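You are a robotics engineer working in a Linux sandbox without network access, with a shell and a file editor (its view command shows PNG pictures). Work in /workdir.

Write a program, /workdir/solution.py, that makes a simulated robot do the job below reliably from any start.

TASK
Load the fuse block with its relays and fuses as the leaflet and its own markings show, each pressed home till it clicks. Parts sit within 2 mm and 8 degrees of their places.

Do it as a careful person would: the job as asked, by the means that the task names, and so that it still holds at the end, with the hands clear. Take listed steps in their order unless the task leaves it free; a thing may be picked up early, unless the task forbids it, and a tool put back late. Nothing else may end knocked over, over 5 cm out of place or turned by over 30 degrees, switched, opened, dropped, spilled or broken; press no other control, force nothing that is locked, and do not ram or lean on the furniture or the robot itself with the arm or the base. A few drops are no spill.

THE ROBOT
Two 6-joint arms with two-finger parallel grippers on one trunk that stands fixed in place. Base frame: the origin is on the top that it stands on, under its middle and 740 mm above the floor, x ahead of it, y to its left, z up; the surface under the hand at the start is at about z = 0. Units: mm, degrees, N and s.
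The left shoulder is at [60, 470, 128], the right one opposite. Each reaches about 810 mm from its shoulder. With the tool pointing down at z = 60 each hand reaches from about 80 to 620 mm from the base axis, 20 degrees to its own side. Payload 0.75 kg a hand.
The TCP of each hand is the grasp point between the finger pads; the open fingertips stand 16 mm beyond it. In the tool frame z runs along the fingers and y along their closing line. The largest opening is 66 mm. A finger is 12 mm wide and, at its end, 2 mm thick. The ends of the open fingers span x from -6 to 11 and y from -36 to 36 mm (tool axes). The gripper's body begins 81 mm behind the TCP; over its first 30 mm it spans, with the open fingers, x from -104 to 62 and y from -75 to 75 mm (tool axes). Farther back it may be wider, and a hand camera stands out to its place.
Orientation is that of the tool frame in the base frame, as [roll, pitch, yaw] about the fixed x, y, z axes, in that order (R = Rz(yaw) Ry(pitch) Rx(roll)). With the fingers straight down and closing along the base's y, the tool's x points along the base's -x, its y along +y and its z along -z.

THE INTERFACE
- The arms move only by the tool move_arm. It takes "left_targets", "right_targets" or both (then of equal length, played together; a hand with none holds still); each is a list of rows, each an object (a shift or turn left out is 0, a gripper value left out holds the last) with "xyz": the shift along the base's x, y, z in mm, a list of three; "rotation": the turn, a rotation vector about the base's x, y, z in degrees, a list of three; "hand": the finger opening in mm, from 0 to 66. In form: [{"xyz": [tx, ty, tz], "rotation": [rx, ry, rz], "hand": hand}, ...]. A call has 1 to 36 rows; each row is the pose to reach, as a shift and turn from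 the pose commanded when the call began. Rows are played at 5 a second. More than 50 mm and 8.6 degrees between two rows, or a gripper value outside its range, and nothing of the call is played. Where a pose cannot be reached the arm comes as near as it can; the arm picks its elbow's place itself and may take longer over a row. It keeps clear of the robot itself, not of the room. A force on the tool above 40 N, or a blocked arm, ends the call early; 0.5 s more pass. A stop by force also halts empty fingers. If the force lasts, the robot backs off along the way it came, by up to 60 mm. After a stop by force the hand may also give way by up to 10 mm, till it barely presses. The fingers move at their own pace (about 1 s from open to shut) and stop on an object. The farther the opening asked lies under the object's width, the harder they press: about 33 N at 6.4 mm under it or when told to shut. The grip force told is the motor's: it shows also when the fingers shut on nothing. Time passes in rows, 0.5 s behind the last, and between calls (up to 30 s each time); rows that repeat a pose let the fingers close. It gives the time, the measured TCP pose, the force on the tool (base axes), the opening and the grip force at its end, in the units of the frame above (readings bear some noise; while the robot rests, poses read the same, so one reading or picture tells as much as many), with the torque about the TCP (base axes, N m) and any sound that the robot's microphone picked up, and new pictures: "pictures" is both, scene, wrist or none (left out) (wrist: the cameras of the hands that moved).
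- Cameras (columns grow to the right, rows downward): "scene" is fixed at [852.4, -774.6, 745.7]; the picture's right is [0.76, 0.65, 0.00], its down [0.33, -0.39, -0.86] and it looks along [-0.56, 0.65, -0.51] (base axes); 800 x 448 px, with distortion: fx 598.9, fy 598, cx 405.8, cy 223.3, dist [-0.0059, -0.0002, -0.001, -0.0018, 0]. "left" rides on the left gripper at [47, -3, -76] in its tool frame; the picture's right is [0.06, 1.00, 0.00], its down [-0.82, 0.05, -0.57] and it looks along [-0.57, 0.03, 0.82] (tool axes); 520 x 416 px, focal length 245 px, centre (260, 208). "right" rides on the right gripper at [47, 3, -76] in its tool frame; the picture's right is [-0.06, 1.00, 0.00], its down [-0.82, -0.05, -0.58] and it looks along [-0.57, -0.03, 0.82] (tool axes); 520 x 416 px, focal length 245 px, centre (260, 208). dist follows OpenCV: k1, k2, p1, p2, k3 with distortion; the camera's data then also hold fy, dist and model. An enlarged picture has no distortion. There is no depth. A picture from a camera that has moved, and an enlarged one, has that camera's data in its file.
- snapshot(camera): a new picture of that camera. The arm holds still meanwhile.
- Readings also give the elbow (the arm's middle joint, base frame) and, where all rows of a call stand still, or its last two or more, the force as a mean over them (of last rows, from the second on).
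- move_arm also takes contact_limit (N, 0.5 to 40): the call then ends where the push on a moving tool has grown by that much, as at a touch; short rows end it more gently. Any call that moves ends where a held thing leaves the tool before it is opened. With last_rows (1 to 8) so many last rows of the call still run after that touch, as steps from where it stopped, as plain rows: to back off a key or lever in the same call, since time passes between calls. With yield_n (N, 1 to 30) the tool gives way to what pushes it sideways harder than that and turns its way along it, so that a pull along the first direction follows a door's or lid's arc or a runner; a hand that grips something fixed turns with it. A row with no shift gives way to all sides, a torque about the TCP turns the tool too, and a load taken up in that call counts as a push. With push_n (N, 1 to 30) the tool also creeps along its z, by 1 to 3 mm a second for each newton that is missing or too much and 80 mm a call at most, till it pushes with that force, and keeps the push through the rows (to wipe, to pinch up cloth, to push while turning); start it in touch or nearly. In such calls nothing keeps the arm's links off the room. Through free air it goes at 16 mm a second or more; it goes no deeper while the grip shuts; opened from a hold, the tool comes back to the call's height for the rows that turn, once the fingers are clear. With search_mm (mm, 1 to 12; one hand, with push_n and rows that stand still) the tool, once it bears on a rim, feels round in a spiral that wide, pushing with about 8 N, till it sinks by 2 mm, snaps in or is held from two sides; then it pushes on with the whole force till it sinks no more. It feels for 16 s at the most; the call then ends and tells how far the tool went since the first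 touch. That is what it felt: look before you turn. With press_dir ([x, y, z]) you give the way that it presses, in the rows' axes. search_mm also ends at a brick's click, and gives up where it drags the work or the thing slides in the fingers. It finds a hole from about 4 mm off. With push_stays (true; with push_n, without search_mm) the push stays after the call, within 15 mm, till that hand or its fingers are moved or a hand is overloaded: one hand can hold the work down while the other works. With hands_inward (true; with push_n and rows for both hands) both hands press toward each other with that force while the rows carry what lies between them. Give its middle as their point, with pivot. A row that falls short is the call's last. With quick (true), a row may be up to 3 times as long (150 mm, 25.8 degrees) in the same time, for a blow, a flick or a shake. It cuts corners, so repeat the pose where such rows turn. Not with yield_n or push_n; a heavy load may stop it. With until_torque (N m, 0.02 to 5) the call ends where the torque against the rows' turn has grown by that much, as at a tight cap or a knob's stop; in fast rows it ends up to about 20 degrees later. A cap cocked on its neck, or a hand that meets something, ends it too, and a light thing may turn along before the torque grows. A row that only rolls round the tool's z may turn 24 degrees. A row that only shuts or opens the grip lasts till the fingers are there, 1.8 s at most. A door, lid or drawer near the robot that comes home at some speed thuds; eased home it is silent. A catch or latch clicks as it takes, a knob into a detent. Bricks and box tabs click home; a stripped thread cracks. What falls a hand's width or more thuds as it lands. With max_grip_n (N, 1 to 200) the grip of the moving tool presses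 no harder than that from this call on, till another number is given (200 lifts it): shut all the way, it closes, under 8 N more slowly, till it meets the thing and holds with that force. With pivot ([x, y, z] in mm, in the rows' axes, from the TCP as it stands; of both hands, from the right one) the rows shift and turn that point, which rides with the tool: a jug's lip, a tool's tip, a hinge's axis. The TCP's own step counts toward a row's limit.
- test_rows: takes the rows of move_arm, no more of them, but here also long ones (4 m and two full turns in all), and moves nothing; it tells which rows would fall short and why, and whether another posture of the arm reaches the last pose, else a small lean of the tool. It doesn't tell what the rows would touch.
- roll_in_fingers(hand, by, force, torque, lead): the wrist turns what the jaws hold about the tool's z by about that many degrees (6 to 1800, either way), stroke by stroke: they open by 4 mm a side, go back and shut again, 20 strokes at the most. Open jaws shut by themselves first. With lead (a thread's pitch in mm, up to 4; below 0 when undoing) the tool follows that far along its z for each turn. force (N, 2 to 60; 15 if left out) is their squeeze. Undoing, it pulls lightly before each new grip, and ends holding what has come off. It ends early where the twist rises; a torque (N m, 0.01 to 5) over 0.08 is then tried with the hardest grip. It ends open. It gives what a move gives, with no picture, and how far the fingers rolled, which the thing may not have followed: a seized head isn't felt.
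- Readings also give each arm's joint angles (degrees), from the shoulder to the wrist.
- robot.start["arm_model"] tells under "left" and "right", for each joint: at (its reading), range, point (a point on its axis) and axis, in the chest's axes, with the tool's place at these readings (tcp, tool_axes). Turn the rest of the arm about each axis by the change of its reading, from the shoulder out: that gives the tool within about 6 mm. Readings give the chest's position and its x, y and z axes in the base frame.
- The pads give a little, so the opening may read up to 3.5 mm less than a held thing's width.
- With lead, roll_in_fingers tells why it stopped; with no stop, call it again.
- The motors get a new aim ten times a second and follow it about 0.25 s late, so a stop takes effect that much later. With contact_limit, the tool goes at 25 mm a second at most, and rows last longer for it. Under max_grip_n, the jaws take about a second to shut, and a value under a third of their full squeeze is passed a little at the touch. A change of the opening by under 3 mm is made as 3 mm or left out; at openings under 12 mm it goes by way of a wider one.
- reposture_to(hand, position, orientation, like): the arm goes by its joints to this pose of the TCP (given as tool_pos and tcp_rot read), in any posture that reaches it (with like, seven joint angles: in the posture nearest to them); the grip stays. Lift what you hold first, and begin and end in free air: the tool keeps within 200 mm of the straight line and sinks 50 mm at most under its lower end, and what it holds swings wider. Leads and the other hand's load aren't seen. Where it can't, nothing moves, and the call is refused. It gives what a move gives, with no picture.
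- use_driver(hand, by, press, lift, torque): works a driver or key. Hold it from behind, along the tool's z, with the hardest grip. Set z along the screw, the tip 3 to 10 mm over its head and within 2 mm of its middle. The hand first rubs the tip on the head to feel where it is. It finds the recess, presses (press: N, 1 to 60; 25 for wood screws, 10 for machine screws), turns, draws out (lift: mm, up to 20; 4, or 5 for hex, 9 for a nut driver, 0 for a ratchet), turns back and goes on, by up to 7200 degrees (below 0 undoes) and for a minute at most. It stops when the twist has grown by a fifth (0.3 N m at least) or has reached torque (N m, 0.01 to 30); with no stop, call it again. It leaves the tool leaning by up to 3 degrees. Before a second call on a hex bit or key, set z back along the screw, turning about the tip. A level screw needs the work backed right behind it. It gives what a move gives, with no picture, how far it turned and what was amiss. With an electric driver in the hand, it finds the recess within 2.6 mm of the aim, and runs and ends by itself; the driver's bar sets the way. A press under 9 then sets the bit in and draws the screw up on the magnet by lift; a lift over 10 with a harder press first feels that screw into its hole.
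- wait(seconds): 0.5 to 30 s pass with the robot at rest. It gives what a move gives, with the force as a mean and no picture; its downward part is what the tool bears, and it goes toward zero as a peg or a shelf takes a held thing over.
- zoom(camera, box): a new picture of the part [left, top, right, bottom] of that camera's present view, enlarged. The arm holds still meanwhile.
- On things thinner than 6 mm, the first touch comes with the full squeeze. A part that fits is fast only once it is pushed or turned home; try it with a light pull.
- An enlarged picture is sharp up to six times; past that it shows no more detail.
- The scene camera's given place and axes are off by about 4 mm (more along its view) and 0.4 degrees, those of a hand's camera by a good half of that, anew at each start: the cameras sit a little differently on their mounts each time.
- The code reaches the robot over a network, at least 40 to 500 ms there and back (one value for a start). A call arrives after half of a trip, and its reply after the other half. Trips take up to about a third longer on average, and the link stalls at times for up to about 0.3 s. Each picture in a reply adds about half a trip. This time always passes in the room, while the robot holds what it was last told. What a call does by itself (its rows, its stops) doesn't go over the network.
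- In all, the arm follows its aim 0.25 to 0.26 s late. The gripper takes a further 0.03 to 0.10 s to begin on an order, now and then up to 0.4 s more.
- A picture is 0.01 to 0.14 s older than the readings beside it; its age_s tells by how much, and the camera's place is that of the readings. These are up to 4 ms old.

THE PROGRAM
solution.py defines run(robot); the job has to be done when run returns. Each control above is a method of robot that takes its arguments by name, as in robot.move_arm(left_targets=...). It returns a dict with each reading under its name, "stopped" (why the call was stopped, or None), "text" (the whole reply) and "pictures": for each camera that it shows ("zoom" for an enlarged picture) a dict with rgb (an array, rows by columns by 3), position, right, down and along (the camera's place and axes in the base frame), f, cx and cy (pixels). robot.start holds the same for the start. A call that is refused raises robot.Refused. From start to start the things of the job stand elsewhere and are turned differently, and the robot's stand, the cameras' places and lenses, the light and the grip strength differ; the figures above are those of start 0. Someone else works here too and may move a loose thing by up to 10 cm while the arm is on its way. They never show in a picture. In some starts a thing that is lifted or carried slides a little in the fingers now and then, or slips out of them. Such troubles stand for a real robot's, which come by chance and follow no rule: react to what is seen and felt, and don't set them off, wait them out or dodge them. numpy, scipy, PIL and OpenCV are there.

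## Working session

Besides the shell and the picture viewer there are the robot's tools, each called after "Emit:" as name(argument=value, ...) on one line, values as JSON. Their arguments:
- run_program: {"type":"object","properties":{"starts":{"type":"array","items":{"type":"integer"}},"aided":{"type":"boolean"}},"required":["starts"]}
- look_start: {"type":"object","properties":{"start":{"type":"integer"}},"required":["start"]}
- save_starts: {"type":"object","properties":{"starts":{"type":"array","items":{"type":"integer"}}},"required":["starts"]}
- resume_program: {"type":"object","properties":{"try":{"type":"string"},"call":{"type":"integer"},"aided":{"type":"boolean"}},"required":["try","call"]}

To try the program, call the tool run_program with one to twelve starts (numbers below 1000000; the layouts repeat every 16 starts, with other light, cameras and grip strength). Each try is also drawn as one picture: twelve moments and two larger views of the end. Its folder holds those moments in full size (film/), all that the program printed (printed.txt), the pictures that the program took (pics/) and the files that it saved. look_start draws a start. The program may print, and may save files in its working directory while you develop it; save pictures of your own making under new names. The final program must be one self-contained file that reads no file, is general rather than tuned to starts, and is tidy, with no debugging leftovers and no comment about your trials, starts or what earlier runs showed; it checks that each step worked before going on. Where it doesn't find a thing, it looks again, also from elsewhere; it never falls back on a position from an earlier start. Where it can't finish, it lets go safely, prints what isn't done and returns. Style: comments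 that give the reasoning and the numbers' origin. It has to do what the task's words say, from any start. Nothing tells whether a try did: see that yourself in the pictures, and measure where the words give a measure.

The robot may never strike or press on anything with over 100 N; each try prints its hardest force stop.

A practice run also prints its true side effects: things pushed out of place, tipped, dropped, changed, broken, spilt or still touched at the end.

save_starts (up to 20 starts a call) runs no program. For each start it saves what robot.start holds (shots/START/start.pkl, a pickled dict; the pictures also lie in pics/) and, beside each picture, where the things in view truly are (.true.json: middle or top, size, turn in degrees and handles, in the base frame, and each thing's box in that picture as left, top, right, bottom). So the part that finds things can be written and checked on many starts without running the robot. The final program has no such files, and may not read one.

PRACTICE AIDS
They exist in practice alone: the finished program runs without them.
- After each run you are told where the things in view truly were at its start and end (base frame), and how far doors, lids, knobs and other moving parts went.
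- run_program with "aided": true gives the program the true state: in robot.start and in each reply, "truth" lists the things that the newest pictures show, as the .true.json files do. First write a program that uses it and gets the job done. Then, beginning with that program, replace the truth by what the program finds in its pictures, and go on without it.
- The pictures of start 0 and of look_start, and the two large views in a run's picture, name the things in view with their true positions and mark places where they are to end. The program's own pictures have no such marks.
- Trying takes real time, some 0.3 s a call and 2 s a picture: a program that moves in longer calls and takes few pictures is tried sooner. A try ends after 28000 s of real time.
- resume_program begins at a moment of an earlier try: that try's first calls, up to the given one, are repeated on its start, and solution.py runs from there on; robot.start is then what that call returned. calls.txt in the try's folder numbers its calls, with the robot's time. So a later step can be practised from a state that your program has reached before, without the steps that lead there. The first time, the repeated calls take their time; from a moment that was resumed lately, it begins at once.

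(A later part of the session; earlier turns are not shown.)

```bash
cd /workdir && cat src/b_vision.py
```

```text
# ----------------------------------------------------------------------- seeing

class View:
    """A picture.  T, where methods take it, leads from a thing's frame to the camera's."""

    def __init__(self, picture):
        self.rgb = picture['rgb']
        self.grey = cv2.cvtColor(self.rgb, cv2.COLOR_RGB2GRAY).astype('f4')
        self.f, self.centre = picture['f'], np.array([picture['cx'], picture['cy']])
        axes = np.array([picture['right'], picture['down'], picture['along']]).T
        self.given = pose(Rot.from_matrix(axes).as_matrix(), picture['position'])

    def project(self, T, points):
        X = apply(T, points)
        return X[..., :2] / np.maximum(X[..., 2:], 1) * self.f + self.centre

    def shows(self, T, points):
        q = self.project(T, points)
        return ((q > 1) & (q < np.array(self.grey.shape[::-1]) - 2)).all(-1) & (apply(T, points)[..., 2] > 10)

    def plan(self, T, centre, half, k, image=None):
        """The level plane round centre as seen from straight above, k pixels to the mm."""
        q = self.project(T, plane(centre, half, k)).astype('f4')
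        return cv2.remap(self.grey if image is None else image, q[..., 0], q[..., 1], cv2.INTER_LINEAR)

    def box(self, T, point, radius):
        """The zoom box that holds a ball round the point, enlarged six times at most."""
        size = np.array(self.grey.shape[::-1], float)
        half = size * np.clip(radius * self.f / max(apply(T, point)[2], 1) / size[1], 1 / 12, .5)
        middle = np.clip(self.project(T, point), half, size - half)
        return [int(round(x)) for x in (*(middle - half), *(middle + half))]


def plane(centre, half, k):
    u, v = np.meshgrid(*[np.arange(-round(h * k), round(h * k) + 1) / k for h in half])
    return np.dstack([u, v, 0 * u]) + centre


def blur(image, pixels):
    return cv2.GaussianBlur(image, (0, 0), pixels)


def lettering(labels, centre, half, k, scale=(1, 1)):
    """Draws words (text, u, v) on the grid of plane(): 1 on the ink, 0 beside it."""
    size, fine = [2 * round(h * k) + 1 for h in half], 5
    image = np.zeros((size[1] * fine, size[0] * fine), 'u1')
    for text, u, v in labels:
        height, starts = WORDS[text]
        width = max(1, round(height / 5 * scale[1] * k * fine) - 1)
        for letter, start in zip(text, starts):
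            for stroke in GLYPHS[letter].split(';'):
                P = np.array([p.split(',') for p in stroke.split()], float) * height / 20
                P = (P + [start, -height / 2]) * scale + [u - centre[0], v - centre[1]]
                P = (P * k + np.array(size) / 2) * fine - .5
                cv2.polylines(image, [np.round(P * 16).astype('i4')], False, 255, width, cv2.LINE_AA, 4)
    return cv2.resize(image.astype('f4') / 255, size, interpolation=cv2.INTER_AREA)


def best_match(image, pattern):
    """The highest correlation, and its place in pixels from the image's middle."""
    R = cv2.matchTemplate(image, pattern, cv2.TM_CCOEFF_NORMED)
    _, score, _, (x, y) = cv2.minMaxLoc(R)
    if x in (0, R.shape[1] - 1) or y in (0, R.shape[0] - 1):
        return 0., np.zeros(2)
    sides = np.array([[R[y, x - 1], R[y - 1, x]], [R[y, x + 1], R[y + 1, x]]])
    between = .5 * (sides[0] - sides[1]) / np.minimum(sides.sum(0) - 2 * score, -1e-9)
    return score, np.array([x, y]) + between - (np.array(R.shape[::-1]) - 1) / 2


def light_strokes(view, T, centre, half, k):
    """A plan of what is white and narrower than 6 mm, as the deck's lettering is."""
    plan = view.plan(T, centre, half, 2 * k, view.rgb.min(2).astype('f4'))
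    plan = cv2.morphologyEx(plan, cv2.MORPH_TOPHAT, np.ones((round(6 * k) * 2 + 1,) * 2))
    plan = np.minimum(plan, np.percentile(plan, 99.5))
    return blur(plan, 2.)[::2, ::2] + np.random.default_rng(0).normal(0, .5, plane(centre, half, k).shape[:2]).astype('f4')


DECK_MIDDLE, DECK_HALF = np.array([0, -18, DECK]), np.array([116, 52])  # the span of its lettering


def search_block(view, middle, reach):
    """Poses in the base frame at which the deck's lettering may lie, the likeliest first."""
    k = .5
    plan = light_strokes(view, inv(view.given), (*middle, DECK), (reach + 130,) * 2, k)
    pattern = blur(lettering(LABELS, DECK_MIDDLE, DECK_HALF, k), 1.)
    found = []
    for yaw in range(0, 360, 2):
        warp = cv2.getRotationMatrix2D(((plan.shape[0] - 1) / 2,) * 2, yaw, 1)
        score, at = best_match(cv2.warpAffine(plan, warp, plan.shape), pattern)
        found.append((score, yaw, shift(*middle, 0) @ turn('z', yaw) @ shift(*(at / k - DECK_MIDDLE[:2]), 0)))
    tops = [f for i, f in enumerate(found) if f[0] >= max(found[(i + j) % len(found)][0] for j in range(-5, 6))]
    return [f[2] for f in sorted(tops, key=lambda f: -f[0])[:3]]


def rough_deck(view, T):
    """Slides all the lettering at once into place: an uncalibrated arm is up to 25 mm and 6 degrees off."""
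    k, best = 1., (0, T)
    pattern = blur(lettering(LABELS, DECK_MIDDLE, DECK_HALF, k), 1.)
    eye = inv(T)[:3, 3]
    for rise in range(-16, 17, 8):
        for yaw in range(-6, 7, 2):
            trial = T @ shift(*eye) @ turn('z', yaw) @ shift(*(-eye + [0, 0, rise]))
            score, at = best_match(light_strokes(view, trial, DECK_MIDDLE, DECK_HALF + 36, k), pattern)
            if score > best[0]:
                best = (score, trial @ shift(*at / k, 0))
    return best[1]


@lru_cache(None)
def deck_marks(letters, k):
    """Every run of so many letters on the deck: its middle, half size and pattern."""
    marks = []
    for label in LABELS:
        text, u, v = label
        height, starts = WORDS[text]
        edges = (*starts, -starts[0])
        for a, b in zip(edges, edges[letters:]):
            if b - a > 4:  # a lone I could slide along itself
                centre = np.array([u + (a + b) / 2, v, DECK])
                half = np.round(np.array([(b - a) / 2 + .5, height / 2 + 1]) * k) / k
                marks.append((centre, half, blur(lettering([label], centre, half, k), .3 * k)))
    return marks


def fit_points(view, T, points, pixels, noise, prior, spread):
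    """Least squares for T.  What the points leave open stays as the prior has it,
    whose spread is that of the camera's own shift and turn."""
    for _ in range(6):
        X = apply(T, points)
        z = X[:, 2:]
        miss = (pixels - view.project(T, points)) * z / view.f
        D = np.stack([np.c_[z / z, 0 * z, -X[:, :1] / z], np.c_[0 * z, z / z, -X[:, 1:2] / z]], 1) @ T[:3, :3]
        J = np.concatenate([D, np.cross(points[:, None], D)], 2)
        weight = 1 / np.hypot(noise, np.linalg.norm(miss, axis=1) / 2)  # stray matches count less
        R = T[:3, :3]
        to_camera = np.block([[R, np.cross(np.eye(3), T[:3, 3]) @ R], [0 * R, R]])
        A = np.vstack([(J * weight[:, None, None]).reshape(-1, 6), to_camera / spread[:, None]])
        b = np.r_[(miss * weight[:, None]).ravel(), -to_twist(T @ inv(prior)) / spread]
        T = T @ from_twist(np.linalg.lstsq(A, b, rcond=None)[0])
    return T, np.linalg.norm(miss, axis=1)


def fit_deck(view, T, off_mm, off_degrees):
    """Refines T on the deck's letters.  Gives T and how many letters agree with it."""
    prior, spread, k = T, np.array([off_mm] * 3 + [np.radians(off_degrees)] * 3), 4
    # Pairs of letters are told apart from 7 mm off; single ones still show when fingers hide the rest.
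    for letters, reach, least in ((2, 7, .72), (2, 3, .72), (1, 1.5, .85), (1, 1, .85)):
        points, pixels = [], []
        for centre, half, pattern in deck_marks(letters, k):
            if view.shows(T, centre + [[-half[0], -half[1], 0], [half[0], half[1], 0]]).all():
                score, at = best_match(view.plan(T, centre, half + reach, k), pattern)
                if score > least:
                    points.append(centre)
                    pixels.append(view.project(T, centre + [*at / k, 0]))
        if not points:
            return prior, 0
        T, miss = fit_points(view, T, np.array(points), np.array(pixels), reach / 10, prior, spread)
    return T, int((miss < .25).sum())


@lru_cache(None)
def face(part, k):
    """The lettering on a part's top: its middle, half size and pattern."""
    height, starts = WORDS[part.text]
    centre = np.array([0, part.lift, 0])
    half = np.round((np.array([-starts[0], height / 2]) * part.scale + .9) * k) / k
    return centre, half, lettering([(part.text, 0, part.lift)], centre, half, k, part.scale)


def spot_parts(view, T, middle, half):
    """The parts that stand in a tray round middle, as (score, part, pose)."""
    k, found = 3, []
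    for part in PARTS:
        centre, size, pattern = face(part, k)
        level = np.array([*middle, part.kind.stored])
        R = cv2.matchTemplate(view.plan(T, level, half, k), part.ink * blur(pattern, .3 * k), cv2.TM_CCOEFF_NORMED)
        places = plane(level - centre, half - size, k)
        for y, x in np.argwhere((R > .6) & (R == cv2.dilate(R, np.ones((8 * k, 8 * k))))):
            found.append((float(R[y, x]), part, shift(*places[y, x])))
    return found


def fit_face(view, T, part, spread, reach):
    """Refines a part's T on the lettering of its top.  spread is how far T may be off, in the
    part's axes.  Gives T and the share of the picture's contrast that the lettering explains."""
    k, prior, spread = 6, T, np.r_[spread[:3], np.radians(spread[3:])]
    centre, half, ink = face(part, k)
    pattern, best = part.ink * blur(ink, .4 * k), (0, T)
    sight = inv(T)[:3, 3] / np.linalg.norm(T[:3, 3])
    for nearer in (0, -reach / 2, reach / 2):
        trial = T @ shift(*sight * nearer)
        score, at = best_match(view.plan(trial, centre, half + reach, k), pattern)
        if score > best[0]:
            best = (score, trial @ shift(*at / k, 0))
    T, X = best[1], plane(centre, half, k).reshape(-1, 3)
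    for soft in (.7, .7, .5, .5, .4, .4) + (.3,) * 8:
        pattern = blur(ink, soft * k)
        image = blur(view.plan(T, centre, half + 2, k), (soft - .05) * k)[2 * k:-2 * k, 2 * k:-2 * k]
        # The fingers shade the top unevenly, so brightness and contrast are fitted 2.5 mm at a time.
        mean, level = blur(pattern, 2.5 * k), blur(image, 2.5 * k)
        gain = (blur(pattern * image, 2.5 * k) - mean * level) / (blur(pattern ** 2, 2.5 * k) - mean ** 2 + 1e-4)
        gain = part.ink * np.maximum(part.ink * gain, 1)
        miss = (level + gain * (pattern - mean) - image).ravel()
        slope = np.stack([(g * gain).ravel() for g in np.gradient(pattern, 1 / k)[::-1]], 1)
        ray = X - inv(T)[:3, 3]
        slope = np.c_[slope, -(slope * ray[:, :2]).sum(1) / ray[:, 2]]
        J = np.c_[slope, np.cross(X, slope)]
        noise = 25 * miss.var() + 1e-3  # about 25 neighbouring samples err alike
        T = T @ from_twist(np.linalg.solve(J.T @ J / noise + np.diag(spread ** -2.),
                                           J.T @ miss / noise - to_twist(inv(prior) @ T) / spread ** 2))
    return T, 1 - miss.var() / ((image - level).var() + 1e-3)
```

```bash
cd /workdir && cat src/c_arm.py
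```

```text
# ---------------------------------------------------------------------- the arms

JOINTS = [0, 1, 3, 4, 5, 6]  # the third of the seven readings is no joint
TIP = 16  # the fingertips stand so far beyond the TCP
STRETCH = 594  # wrist to shoulder: 606 is a straight elbow, where nothing can be steered
# Friction leaves each joint a dead band round its aim, of about this half width.  A joint stops at
# the same edge of it each time if it always arrives in the same sense; these are the senses of a descent.
PLAY = np.radians([.15, 1.3, .5, .15, .3, .12])
SENSE = np.array([1, 1, 1, 1, -1, 1])
BACK_OFF = np.radians([.6, 4.0, 2.4, .6, 1.2, .6])  # over twice the widest dead band


class Arm:
    """One arm, steered by its true pose, which it learns from its pictures of the block."""

    def __init__(self, robot, side):
        self.robot, self.side = robot, side
        start = robot.start
        model = start['arm_model'][side]
        chest = pose(Rot.from_matrix(np.array(start['chest axes']).T).as_matrix(), start['chest position'])
        self.zero = np.radians(model['at'])[JOINTS]
        self.limits = np.radians(model['range'])[JOINTS]
        self.points = apply(chest, np.array(model['point'])[JOINTS])
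        self.axes = np.array(model['axis'])[JOINTS] @ chest[:3, :3].T
        self.axes /= np.linalg.norm(self.axes, axis=1)[:, None]
        self.home = chest @ pose(Rot.from_matrix(np.array(model['tool_axes']).T).as_matrix(), model['tcp'])
        self.wrist = apply(inv(self.home), self.points[4])
        self.block = np.eye(4)  # the block's pose in the base frame, once it is found
        self.sightings, self.weights = [], None
        self.read(start)
        self.aim = self.q.copy()
        self.mount = inv(self.forward(self.q)[0]) @ View(start['pictures'][side]).given

    def forward(self, q):
        """The tool's pose at these joint angles, and its Jacobian."""
        T, points, axes = inv(self.block), [], []
        for point, axis, angle in zip(self.points, self.axes, q - self.zero):
            points.append(apply(T, point))
            axes.append(T[:3, :3] @ axis)
            R = cv2.Rodrigues(axis * angle)[0]
            T = T @ pose(R, point - R @ point)
        T = T @ self.home
        return T, np.vstack([np.cross(axes, T[:3, 3] - np.array(points)).T, np.transpose(axes)])

    def inverse(self, goal, q):
        q, weight = np.array(q, float), np.array([1, 1, 1, 200, 200, 200])  # the hand is 200 long
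        for _ in range(60):
            T, J = self.forward(q)
            miss = np.r_[goal[:3, 3] - T[:3, 3], to_twist(goal @ inv(T))[3:]] * weight
            if abs(miss).max() < 1e-3:
                break
            J = J * weight[:, None]
            step = np.linalg.solve(J.T @ J + np.eye(6), J.T @ miss)
            q = np.clip(q + step * min(1, .3 / (abs(step).max() + 1e-12)), *self.limits.T)
        return q

    def read(self, reply):
        key = self.side + '_'
        T = pose(Rot.from_euler('xyz', reply[key + 'tcp_rot'], degrees=True).as_matrix(), reply[key + 'tool_pos'])
        self.q = self.inverse(inv(self.block) @ T, np.radians(reply[key + 'joint angles'])[JOINTS])
        self.gap = reply[key + 'finger_gap']
        self.force = self.block[:3, :3].T @ reply[key + 'ft_force']
        self.clicked = any(line.startswith('heard') and ('snap' in line or 'click' in line)
                           for line in reply['text'].split('\n'))

    # The true joint angles differ from those read by fixed offsets (1 degree near the shoulder, up
    # to 5 in the wrist), by a part that changes with the posture, and by the 10 mm or so that the
    # scene camera misplaced the block.  A Gaussian process over the sightings holds all three.

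    def shift_effect(self, q):
        return np.linalg.solve(self.forward(q)[1], np.diag([8, 8, 2, 0, 0, 0])[:, :3])

    @staticmethod
    def covariance(qa, effect_a, qb, effect_b):
        near = np.exp(-((qa[:, None] - qb) ** 2).sum(2) / (2 * .45 ** 2))
        fixed = np.diag(np.radians([1, 1, 1.3, 2.5, 2, 3]) ** 2)
        return np.kron(1 + .1 * near, fixed) + effect_a @ effect_b.T

    def learn(self, camera):
        """Takes in where the camera truly is now.  The newest sighting is matched exactly."""
        offset = self.inverse(camera @ inv(self.mount), self.q) - self.q
        self.sightings = self.sightings[-39:] + [(self.q, self.shift_effect(self.q), offset)]
        qs, effects, offsets = map(np.array, zip(*self.sightings))
        effects = effects.reshape(-1, 3)
        noise = np.full(offsets.size, np.radians(.3) ** 2)
        noise[-6:] = 1e-9
        self.weights = qs, effects, np.linalg.solve(self.covariance(qs, effects, qs, effects) + np.diag(noise), offsets.ravel())

    def offset(self, q):
        if self.weights is None:
            return np.zeros(6)
        qs, effects, weights = self.weights
        return self.covariance(q[None], self.shift_effect(q), qs, effects) @ weights

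    def tool(self):
        return self.forward(self.q + self.offset(self.q))[0]

    def camera(self):
        return self.tool() @ self.mount

    def joints(self, T, near):
        """The readings at which the tool truly has the pose T."""
        true = q = self.inverse(T, near)
        for _ in range(3):
            q = true - self.offset(q)
        return q

    def shoulder(self):
        return apply(inv(self.block), self.points[1])

    def stretch(self, T):
        return np.linalg.norm(apply(T, self.wrist) - self.shoulder())

    def within_reach(self, T):
        """T, drawn level toward the shoulder as far as the arm's length asks."""
        way = apply(T, self.wrist) - self.shoulder()
        level = np.hypot(*way[:2])
        over = max(0, level - np.sqrt(max(STRETCH ** 2 - way[2] ** 2, 0)))
        return shift(*(-way[:2] * over / level), 0) @ T

    def down(self, tilt):
        """Fingers down and closing along v, the camera on the shoulder's side; the tilt leans
        the hand toward the shoulder, which lengthens the reach."""
        return turn('z', 0 if self.shoulder()[0] > 0 else 180) @ turn('x', 180) @ turn('y', -tilt)

    def play(self, aims, hand=None, **options):
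        """Sends joint aims as rows, split so as to stay under the limits of 50 mm, 8.6 degrees and 36 rows."""
        path = [self.block @ self.forward(self.aim)[0]]
        for q in aims:
            last, T = path[-1], self.block @ self.forward(q)[0]
            step = np.r_[T[:3, 3] - last[:3, 3], to_twist(T @ inv(last))[3:]]
            n = int(max(np.linalg.norm(step[:3]) / 35, np.linalg.norm(step[3:]) / .12)) + 1
            path += [pose(cv2.Rodrigues(step[3:] * i / n)[0] @ last[:3, :3], last[:3, 3] + step[:3] * i / n)
                     for i in range(1, n + 1)]
        self.aim, self.halted = np.array(aims[-1]), None
        for first in range(0, len(path) - 1, 36):
            origin = path[first]
            rows = [{'xyz': (T[:3, 3] - origin[:3, 3]).tolist(),
                     'rotation': np.degrees(to_twist(T @ inv(origin))[3:]).tolist()} for T in path[first + 1:first + 37]]
            if hand is not None:
                rows[0]['hand'] = float(hand)
            reply = self.robot.move_arm(**{self.side + '_targets': rows}, **options)
            self.read(reply)
            remark(self, reply)  #D
            if reply['stopped'] or 'push_n' in options or 'out of reach' in reply['text']:
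                # The robot has then put its aim where the tool is.
                self.aim, self.halted = self.q.copy(), reply['stopped']
                break

    def move(self, *poses, **options):
        """Passes through the poses and ends within about 10 mm of the last."""
        aims, q = [], self.q
        for T in poses:
            goal = self.joints(self.within_reach(T), q)
            lead = PLAY * np.clip((goal - q) / .004, -1, 1)  # takes up the dead bands first, so that the path is straight
            aims += [q + lead, goal + lead]
            q = goal
        self.play(aims + aims[-1:] * 2, **options)

    def settle(self, T, **options):
        """Comes to a pose nearby slowly and from above, each joint in its usual sense: good to about 1 mm."""
        goal = self.joints(T, self.q)
        end = goal + SENSE * PLAY
        onward = (goal - self.q) * SENSE > BACK_OFF - 2 * PLAY
        back = np.where(onward, self.q + SENSE * PLAY, end - SENSE * BACK_OFF)
        ease = [end + (back - end) * (1 - i / 7) ** 1.7 for i in range(1, 8)]
        self.play([(self.aim + back) / 2, back, back, back] + ease + [end, end], **options)
        if not self.halted:
            self.aim = self.q + SENSE * PLAY

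    def fingers(self, opening):
        self.play([self.aim] * 3, hand=opening)

    def push(self, newtons, rows=1, **options):
        self.play([self.aim] * rows, push_n=newtons, press_dir=[0, 0, -1], **options)

    def look(self, point=None, radius=None):
        """A picture from the hand's camera; with a point, enlarged round it."""
        if point is None:
            return View(self.robot.snapshot(camera=self.side)['pictures'][self.side])
        box = View(self.robot.start['pictures'][self.side]).box(inv(self.camera()), point, radius)
        return View(self.robot.zoom(camera=self.side, box=box)['pictures']['zoom'])
```

```bash
cd /workdir && cat src/d_job.py src/z_debug.py build.py
```

```text
# ----------------------------------------------------------------------- the job

CLEAR = 92  # blades and fingertips travel at this height: 18 over the seated relays, for the arm sags by 10
TRAY_TOP = 18.5
GOOD_FACE = .8  # the right word explains over 0.85 of the contrast


class Trouble(Exception):
    """A step did not work out; the text says which."""


def grip_pose(arm, kind, tilt):
    """The tool's pose in the frame of a part that it holds: as deep as the tray allows,
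    the fingers crossing the part's axis half way down the grip."""
    lean = np.radians(tilt)
    depth = kind.stored - TRAY_TOP - 4.5 - 6 * np.sin(lean)  # a tilted fingertip's corner hangs lower
    return shift(0, 0, -depth / 2) @ arm.down(tilt) @ shift(0, 0, depth / 2 / np.cos(lean) - TIP)


def at_height(T, z):
    return shift(0, 0, z - T[2, 3]) @ T


class Job:
    def __init__(self, robot):
        self.robot = robot
        self.arms = [Arm(robot, 'left'), Arm(robot, 'right')]
        self.working = None  # the one arm that is out over the bench
        self.stock = []  # (part, pose) of the parts that are still to be taken
        self.done = set()

    # ---- getting about

    def park(self, arm):
        """Beside its own shoulder and above all that stands on the bench, 200 mm at the most."""
        side = np.sign(arm.points[1][1])
        here = arm.tool()
        rest = inv(arm.block) @ shift(260, 370 * side, 260)
        arm.move(at_height(here, 260), pose(here[:3, :3], rest[:3, 3]))

    def use(self, arm):
        """Only one arm works at a time, so that they cannot meet."""
        if self.working not in (None, arm):
            self.park(self.working)
        self.working = arm
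        if arm.weights is None:
            self.calibrate(arm)

    def travel(self, arm, T, hanging=TIP, **options):
        """Goes to T over everything; hanging is how far the load or the fingertips reach under the TCP."""
        here, height = arm.tool(), CLEAR + hanging
        if here[2, 3] < height - 12:
            arm.move(at_height(here, height))
            here = arm.tool()
        arm.move(at_height(here, max(here[2, 3], height)), at_height(T, max(T[2, 3], height)), **options)

    def viewpoint(self, arm, point, distance, least_tilt=0):
        """A pose from which the point shows in the picture's upper third, which the fingers leave free."""
        sight = arm.mount[:3, :3] @ [0, -.45, .89] * distance + arm.mount[:3, 3]
        for tilt in range(least_tilt, 50, 5):
            T = shift(*point) @ arm.down(tilt) @ shift(*-sight)
            if arm.stretch(T) < STRETCH - 10:
                break
        return T

    # ---- finding things

    def find_block(self):
        """The block's pose in the base frame, from the scene camera or else from the hands'."""
        scene = View(self.robot.start['pictures']['scene'])
        middle = (250, 0)  # of the bench that both arms reach

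        def enlarged(point, radius):
            box = scene.box(inv(scene.given), point, radius)
            return View(self.robot.zoom(camera='scene', box=box)['pictures']['zoom'])

        def confirmed(view, guess):
            T, letters = fit_deck(view, rough_deck(view, inv(view.given) @ guess), 10, 1)
            log('confirm', letters)  #D
            return at_height(upright(view.given @ T), 0) if letters >= 12 else None

        for guess in search_block(enlarged((*middle, DECK), 260), middle, 280):
            block = confirmed(enlarged(apply(guess, DECK_MIDDLE), 130), guess)
            if block is not None:
                return block
        for arm in self.arms:
            side = np.sign(arm.points[1][1])
            for x, y in ((250, 200), (170, 100), (300, 100)):
                arm.move(shift(x, y * side, 250) @ turn('z', 90 * side) @ turn('x', 180), hand=66)
                view = arm.look()
                for guess in search_block(view, middle, 280):
                    block = confirmed(view, guess)
                    if block is not None:
                        self.park(arm)
                        return block
            self.park(arm)
        raise Trouble('the fuse block was not found')

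    def see_block(self, arm, rough=False):
        """Corrects the arm's idea of its pose by a picture of the deck."""
        view, T = arm.look(), inv(arm.camera())
        if rough:
            T, letters = fit_deck(view, rough_deck(view, T), 15, 4)
        else:
            T, letters = fit_deck(view, T, 3, .7)
        if letters < (10 if rough else 2):
            log('  no deck', letters)  #D
            return False
        old = arm.tool()  #D
        arm.learn(inv(T))
        log('  deck', letters, (arm.tool() - old)[:3, 3], np.degrees(to_twist(arm.tool() @ inv(old))[3:]))  #D
        return True

    def calibrate(self, arm):
        """Two good views of the deck, from two postures."""
        side, good = np.sign(arm.shoulder()[0]), 0
        for u, v, distance in ((50, -15, 210), (80, -15, 170), (20, -30, 200), (60, -45, 190), (90, 0, 220), (0, 0, 180)):
            self.travel(arm, self.viewpoint(arm, (side * u, v, DECK), distance), hanging=TIP + 25, hand=66)
            good += self.see_block(arm, rough=True)
            if good == 2:
                return
        raise Trouble(f'the {arm.side} camera could not read the block')

    def survey(self, arm, side):
        """Reads the parts in the tray off that end of the block.  A tray is 104 by 200 mm."""
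        self.use(arm)
        middle = np.array([250 * side, -5])
        self.travel(arm, self.viewpoint(arm, (*middle, 38), 175), hand=66)
        found = []
        for v in (-55, 55):
            view = arm.look((*(middle + [0, v]), 38), 70)
            found += spot_parts(view, inv(arm.camera()), middle + [0, v], (70, 75))
        self.stock = [(part, T) for part, T in self.stock if T[0, 3] * side < 0]
        for score, part, T in sorted(found, key=lambda f: -f[0]):
            if all(np.hypot(*(T - other)[:2, 3]) > 22 for _, other in self.stock):  # pockets are 40 apart
                self.stock.append((part, T))
                log('stock', name(part), round(score, 2), T[:3, 3])  #D

    def measure(self, arm, part, T, reach, lean=1.):
        """A standing part's pose, from a close picture of where it should be; None if it isn't there."""
        view, camera = arm.look(T[:3, 3], 16 + reach), arm.camera()
        seen, share = fit_face(view, inv(camera) @ T, part, (8, 8, 8, lean, lean, 5), reach)
        log('  part', round(share, 2), (camera @ seen)[:3, 3], np.degrees(to_twist(camera @ seen)[3:]))  #D
        keep(kind='face', part=name(part), view=view, seen=seen, camera=camera, share=share)  #D
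        return camera @ seen if share > GOOD_FACE else None

    def measure_held(self, arm, part, hold):
        """The held part's pose in the tool's frame.  The pads leave it free only to slide
        between them and to turn about their closing line."""
        view = arm.look(apply(arm.tool() @ hold, (0, 0, 0)), 24)
        best = (0, None)
        for swing in (0, -15, 15, -30, 30):
            guess = pose((turn('z', 0 if hold[1, 1] < 0 else 180) @ turn('x', 180))[:3, :3], hold[:3, 3])
            guess = guess @ turn('y', np.degrees(to_twist(inv(guess) @ hold)[4]) + swing)
            seen, share = fit_face(view, inv(arm.mount) @ guess, part, (6, 3, 6, .4, 8, .4), 7)
            if share > best[0]:
                best = (share, arm.mount @ seen)
            if share > GOOD_FACE + .05:
                break
        d = to_twist(inv(hold) @ best[1]) if best[0] > 0 else np.zeros(6)  #D
        log('  held', round(best[0], 2), d[:3], np.degrees(d[3:]), 'SLID' * bool(abs(d[:3]).max() > 2.5 or abs(d[4]) > .05))  #D
        keep(kind='held', part=name(part), view=view, hold=hold, new=best[1], mount=arm.mount, share=best[0])  #D
        if best[0] < GOOD_FACE:
            raise Trouble('its top no longer shows between the fingers')
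        return best[1]

    # ---- one part

    def plan(self, socket, source):
        """The arm and the least tilt with which both the part and its socket are in reach."""
        kind = socket.part.kind
        ends = (shift(0, 0, 30) @ source, shift(socket.u, socket.v, kind.mouth + kind.size[2] + 10))
        own = lambda arm: arm.shoulder()[0] * source[0, 3] > 0
        options = [(tilt + 8 * (not own(arm)), tilt, arm) for arm in self.arms for tilt in range(0, 52, 2)
                   if all(arm.stretch(T @ grip_pose(arm, kind, tilt)) < STRETCH - 10 for T in ends)]
        if not options:
            raise Trouble('no arm reaches both it and its socket')
        _, tilt, arm = min(options, key=lambda option: option[0])
        return arm, tilt

    def holding(self, arm, kind):
        return abs(arm.gap - (kind.size[1] - 1)) < 3  # the pads give by about 1 mm

    def pick(self, arm, part, source, tilt):
        """Takes the part out of its pocket; gives its pose in the tool's frame."""
        kind, grip = part.kind, grip_pose(arm, part.kind, tilt)
        self.travel(arm, shift(0, 0, 60) @ source @ grip, hand=kind.size[1] + 15)  # 7 mm clear on each side
        arm.settle(arm.within_reach(shift(0, 0, 38) @ source @ grip))
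        for height, reach in ((24, 12), (0, 5), (0, 4), (0, 4), (None, 4)):
            seen = self.measure(arm, part, source, reach)
            if seen is None:
                raise Trouble('it is not where it was seen')
            source = upright(seen)
            miss = (arm.tool() - source @ grip)[:3, 3]
            log('  grip miss', miss)  #D
            if height is None or (abs(miss) < (1.8, 1.5, 2.2)).all():
                break
            arm.settle(shift(0, 0, height) @ source @ grip)
        hold = inv(arm.tool()) @ source
        arm.fingers(0)
        if not self.holding(arm, kind):
            raise Trouble('the fingers did not close on it')
        arm.move(shift(0, 0, 25) @ arm.tool())
        return hold

    def align(self, arm, socket, hold):
        """Brings the blades 4 mm over their slots, whose chamfers catch 1 mm to each side."""
        part = socket.part
        length = part.kind.size[2]
        entry = shift(socket.u, socket.v, part.kind.mouth + length)
        for attempt in range(8):
            if not self.holding(arm, part.kind):
                raise Trouble('it slipped out of the fingers')
            self.see_block(arm)
            hold = self.measure_held(arm, part, hold)
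            miss = apply(inv(entry) @ arm.tool() @ hold, (0, 0, -length)) + [0, 0, length]
            log('  hover', miss, np.degrees(to_twist(arm.tool() @ hold)[3:]))  #D
            if np.hypot(*miss[:2]) < .7 + .15 * attempt and miss[2] < 7:
                break
            arm.settle(shift(0, 0, 4 if miss[2] < 22 else 14) @ entry @ inv(hold))
        return hold

    def insert(self, arm, socket, hold):
        """Starts the held part in its socket and pushes; tells whether it clicked."""
        part, kind = socket.part, socket.part.kind
        over = shift(socket.u, socket.v, CLEAR + kind.size[2]) @ inv(hold)
        self.travel(arm, over, hanging=over[2, 3] - CLEAR)
        for _ in range(4):
            hold = self.align(arm, socket, hold)
            arm.push(30, search_mm=3)
            if arm.clicked:
                return True
            self.see_block(arm)
            hold = self.measure_held(arm, part, hold)
            sunk = kind.mouth + kind.size[2] - (arm.tool() @ hold)[2, 3]
            log('  no click, sunk', sunk)  #D
            if sunk > 3:
                return False
            arm.move(shift(0, 0, 15) @ arm.tool())
        raise Trouble('its blades did not find the slots')

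    def proud(self, arm, socket):
        """How far the part stands above its seat, by the camera; None if it isn't in the socket."""
        seat = shift(socket.u, socket.v, socket.part.kind.seated)
        self.see_block(arm)
        seen = self.measure(arm, socket.part, seat, 7, lean=2.)
        if seen is None or np.hypot(*(seen - seat)[:2, 3]) > 4:
            return None
        return (seen - seat)[2, 3]

    def press_top(self, arm, socket, tilt):
        """Presses a started part home with the shut fingertips, which cannot jam it sideways."""
        top = shift(socket.u, socket.v, socket.part.kind.seated) @ arm.down(tilt) @ shift(-4 * min(tilt / 10, 1), 0, -TIP)
        arm.move(shift(0, 0, 30) @ top)
        arm.fingers(0)
        for height in (18, 10):
            arm.settle(shift(0, 0, height) @ top)
            self.see_block(arm)
        arm.push(30, rows=15)
        clicked = arm.clicked
        arm.move(shift(0, 0, 22) @ arm.tool())
        arm.fingers(socket.part.kind.size[1] + 15)
        return clicked

    def load(self, socket):
        part, kind = socket.part, socket.part.kind
        index = next((i for i, (p, _) in enumerate(self.stock) if p == part), None)
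        if index is None:
            raise Trouble('it was not found')
        source = self.stock.pop(index)[1]
        arm, tilt = self.plan(socket, source)
        log('==', name(part), arm.side, tilt)  #D
        self.use(arm)
        hold = self.pick(arm, part, source, tilt)
        clicked = self.insert(arm, socket, hold)
        # The aim stays put while the fingers open: 5 N are enough to draw a fuse out again.
        arm.fingers(kind.size[1] + 15)
        arm.move(shift(0, 0, 22) @ arm.tool())
        for _ in range(3):
            proud = self.proud(arm, socket)
            log('  result', name(part), 'clicked', clicked, 'proud', proud)  #D
            if proud is None:
                raise Trouble('it does not stand in its socket')
            if clicked and proud < 1.5:
                return
            clicked = self.press_top(arm, socket, tilt) or clicked
        raise Trouble('it would not click home')

    # ---- all of it

    def run(self):
        for arm in self.arms:
            self.park(arm)
        block = self.find_block()
        keep(kind='block', block=block)  #D
        for arm in self.arms:
            arm.block = block
        for arm in sorted(self.arms, key=lambda arm: -arm.shoulder()[0]):
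            self.survey(arm, np.sign(arm.shoulder()[0]))
        for kind in STEPS:
            def order(socket):
                """One arm's sockets together, its farthest first: the camera then hangs over empty ones."""
                source = next((T for p, T in self.stock if p == socket.part), None)
                arm = self.arms[0] if source is None else self.plan(socket, source)[0]
                return arm is not self.working, socket.u * np.sign(arm.shoulder()[0])
            for socket in sorted((s for s in SOCKETS if s.part.kind == kind), key=order):
                try:
                    self.load(socket)
                    self.done.add(socket)
                except Trouble as trouble:
                    print(f'{name(socket.part)}: {trouble}')
                    debug_trouble(self)  #D
        self.park(self.working)


def run(robot):
    robot = Recorder(robot)  #D
    try:  #D
        Job(robot).run()
    finally:  #D
        robot.save()  #D


import pickle, time
np.set_printoptions(precision=2, suppress=True, linewidth=200)
LOG = []; LINES = []
def log(*a):
    LINES.append(f'{Recorder.calls:4d} ' + ' '.join(str(round(float(x), 2)) if isinstance(x, (float, np.floating)) else str(x) for x in a))
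def keep(**k):
    if 'view' in k:
        v = k.pop('view'); k['pic'] = dict(jpg=cv2.imencode('.png', v.rgb)[1], f=v.f, cx=v.centre[0], cy=v.centre[1])
    k['call'] = Recorder.calls; LOG.append(k)
def remark(arm, reply):
    note = [l for l in reply['text'].split('\n') if not l.startswith(('left_', 'right_', 'chest', 't:', 'stopped')) and 'joints allow' not in l]
    if note or reply['stopped']: log('  !', (reply['stopped'] or '').replace('; the commanded pose is now the measured one', ' [reset]'), note, arm.force, arm.gap)
def debug_trouble(job):
    log('TROUBLE'); arm = job.working
    job.robot.snapshot(camera='scene'); arm.look()
    if arm.gap < 32 and arm.gap > 3: arm.fingers(arm.gap + 12)
    arm.move(at_height(arm.tool(), 140))
class Recorder:
    calls = 0
    def __init__(s, r): s.r = r; s.start = r.start; s.Refused = r.Refused; s.t0 = time.time(); LOG.append(dict(kind='start', r=r.start))
    def __getattr__(s, n):
        def call(**k):
            r = getattr(s.r, n)(**k); Recorder.calls += 1
            LOG.append(dict(kind=n, args=k, call=Recorder.calls, r={a: b for a, b in r.items() if a != 'pictures'})); return r
        return call
    def save(s):
        pickle.dump(LOG, open('log.pkl', 'wb')); open('log.txt', 'w').write('\n'.join(LINES) + '\n')
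import sys,glob,re
src=''.join(open(f).read() for f in sorted(glob.glob('src/[a-y]_*.py')))
if 'final' in sys.argv:
    src=''.join(l for l in src.splitlines(True) if not l.rstrip().endswith('#D'))
    src=src.replace("def run(robot):\n        Job","def run(robot):\n    Job")
else: src+=open('src/z_debug.py').read()
for extra in sys.argv[1:]:
    if extra.endswith('.py'): src+=open(extra).read()
compile(src,'solution.py','exec'); open('solution.py','w').write(src); print(len(src.splitlines()),'lines')
```

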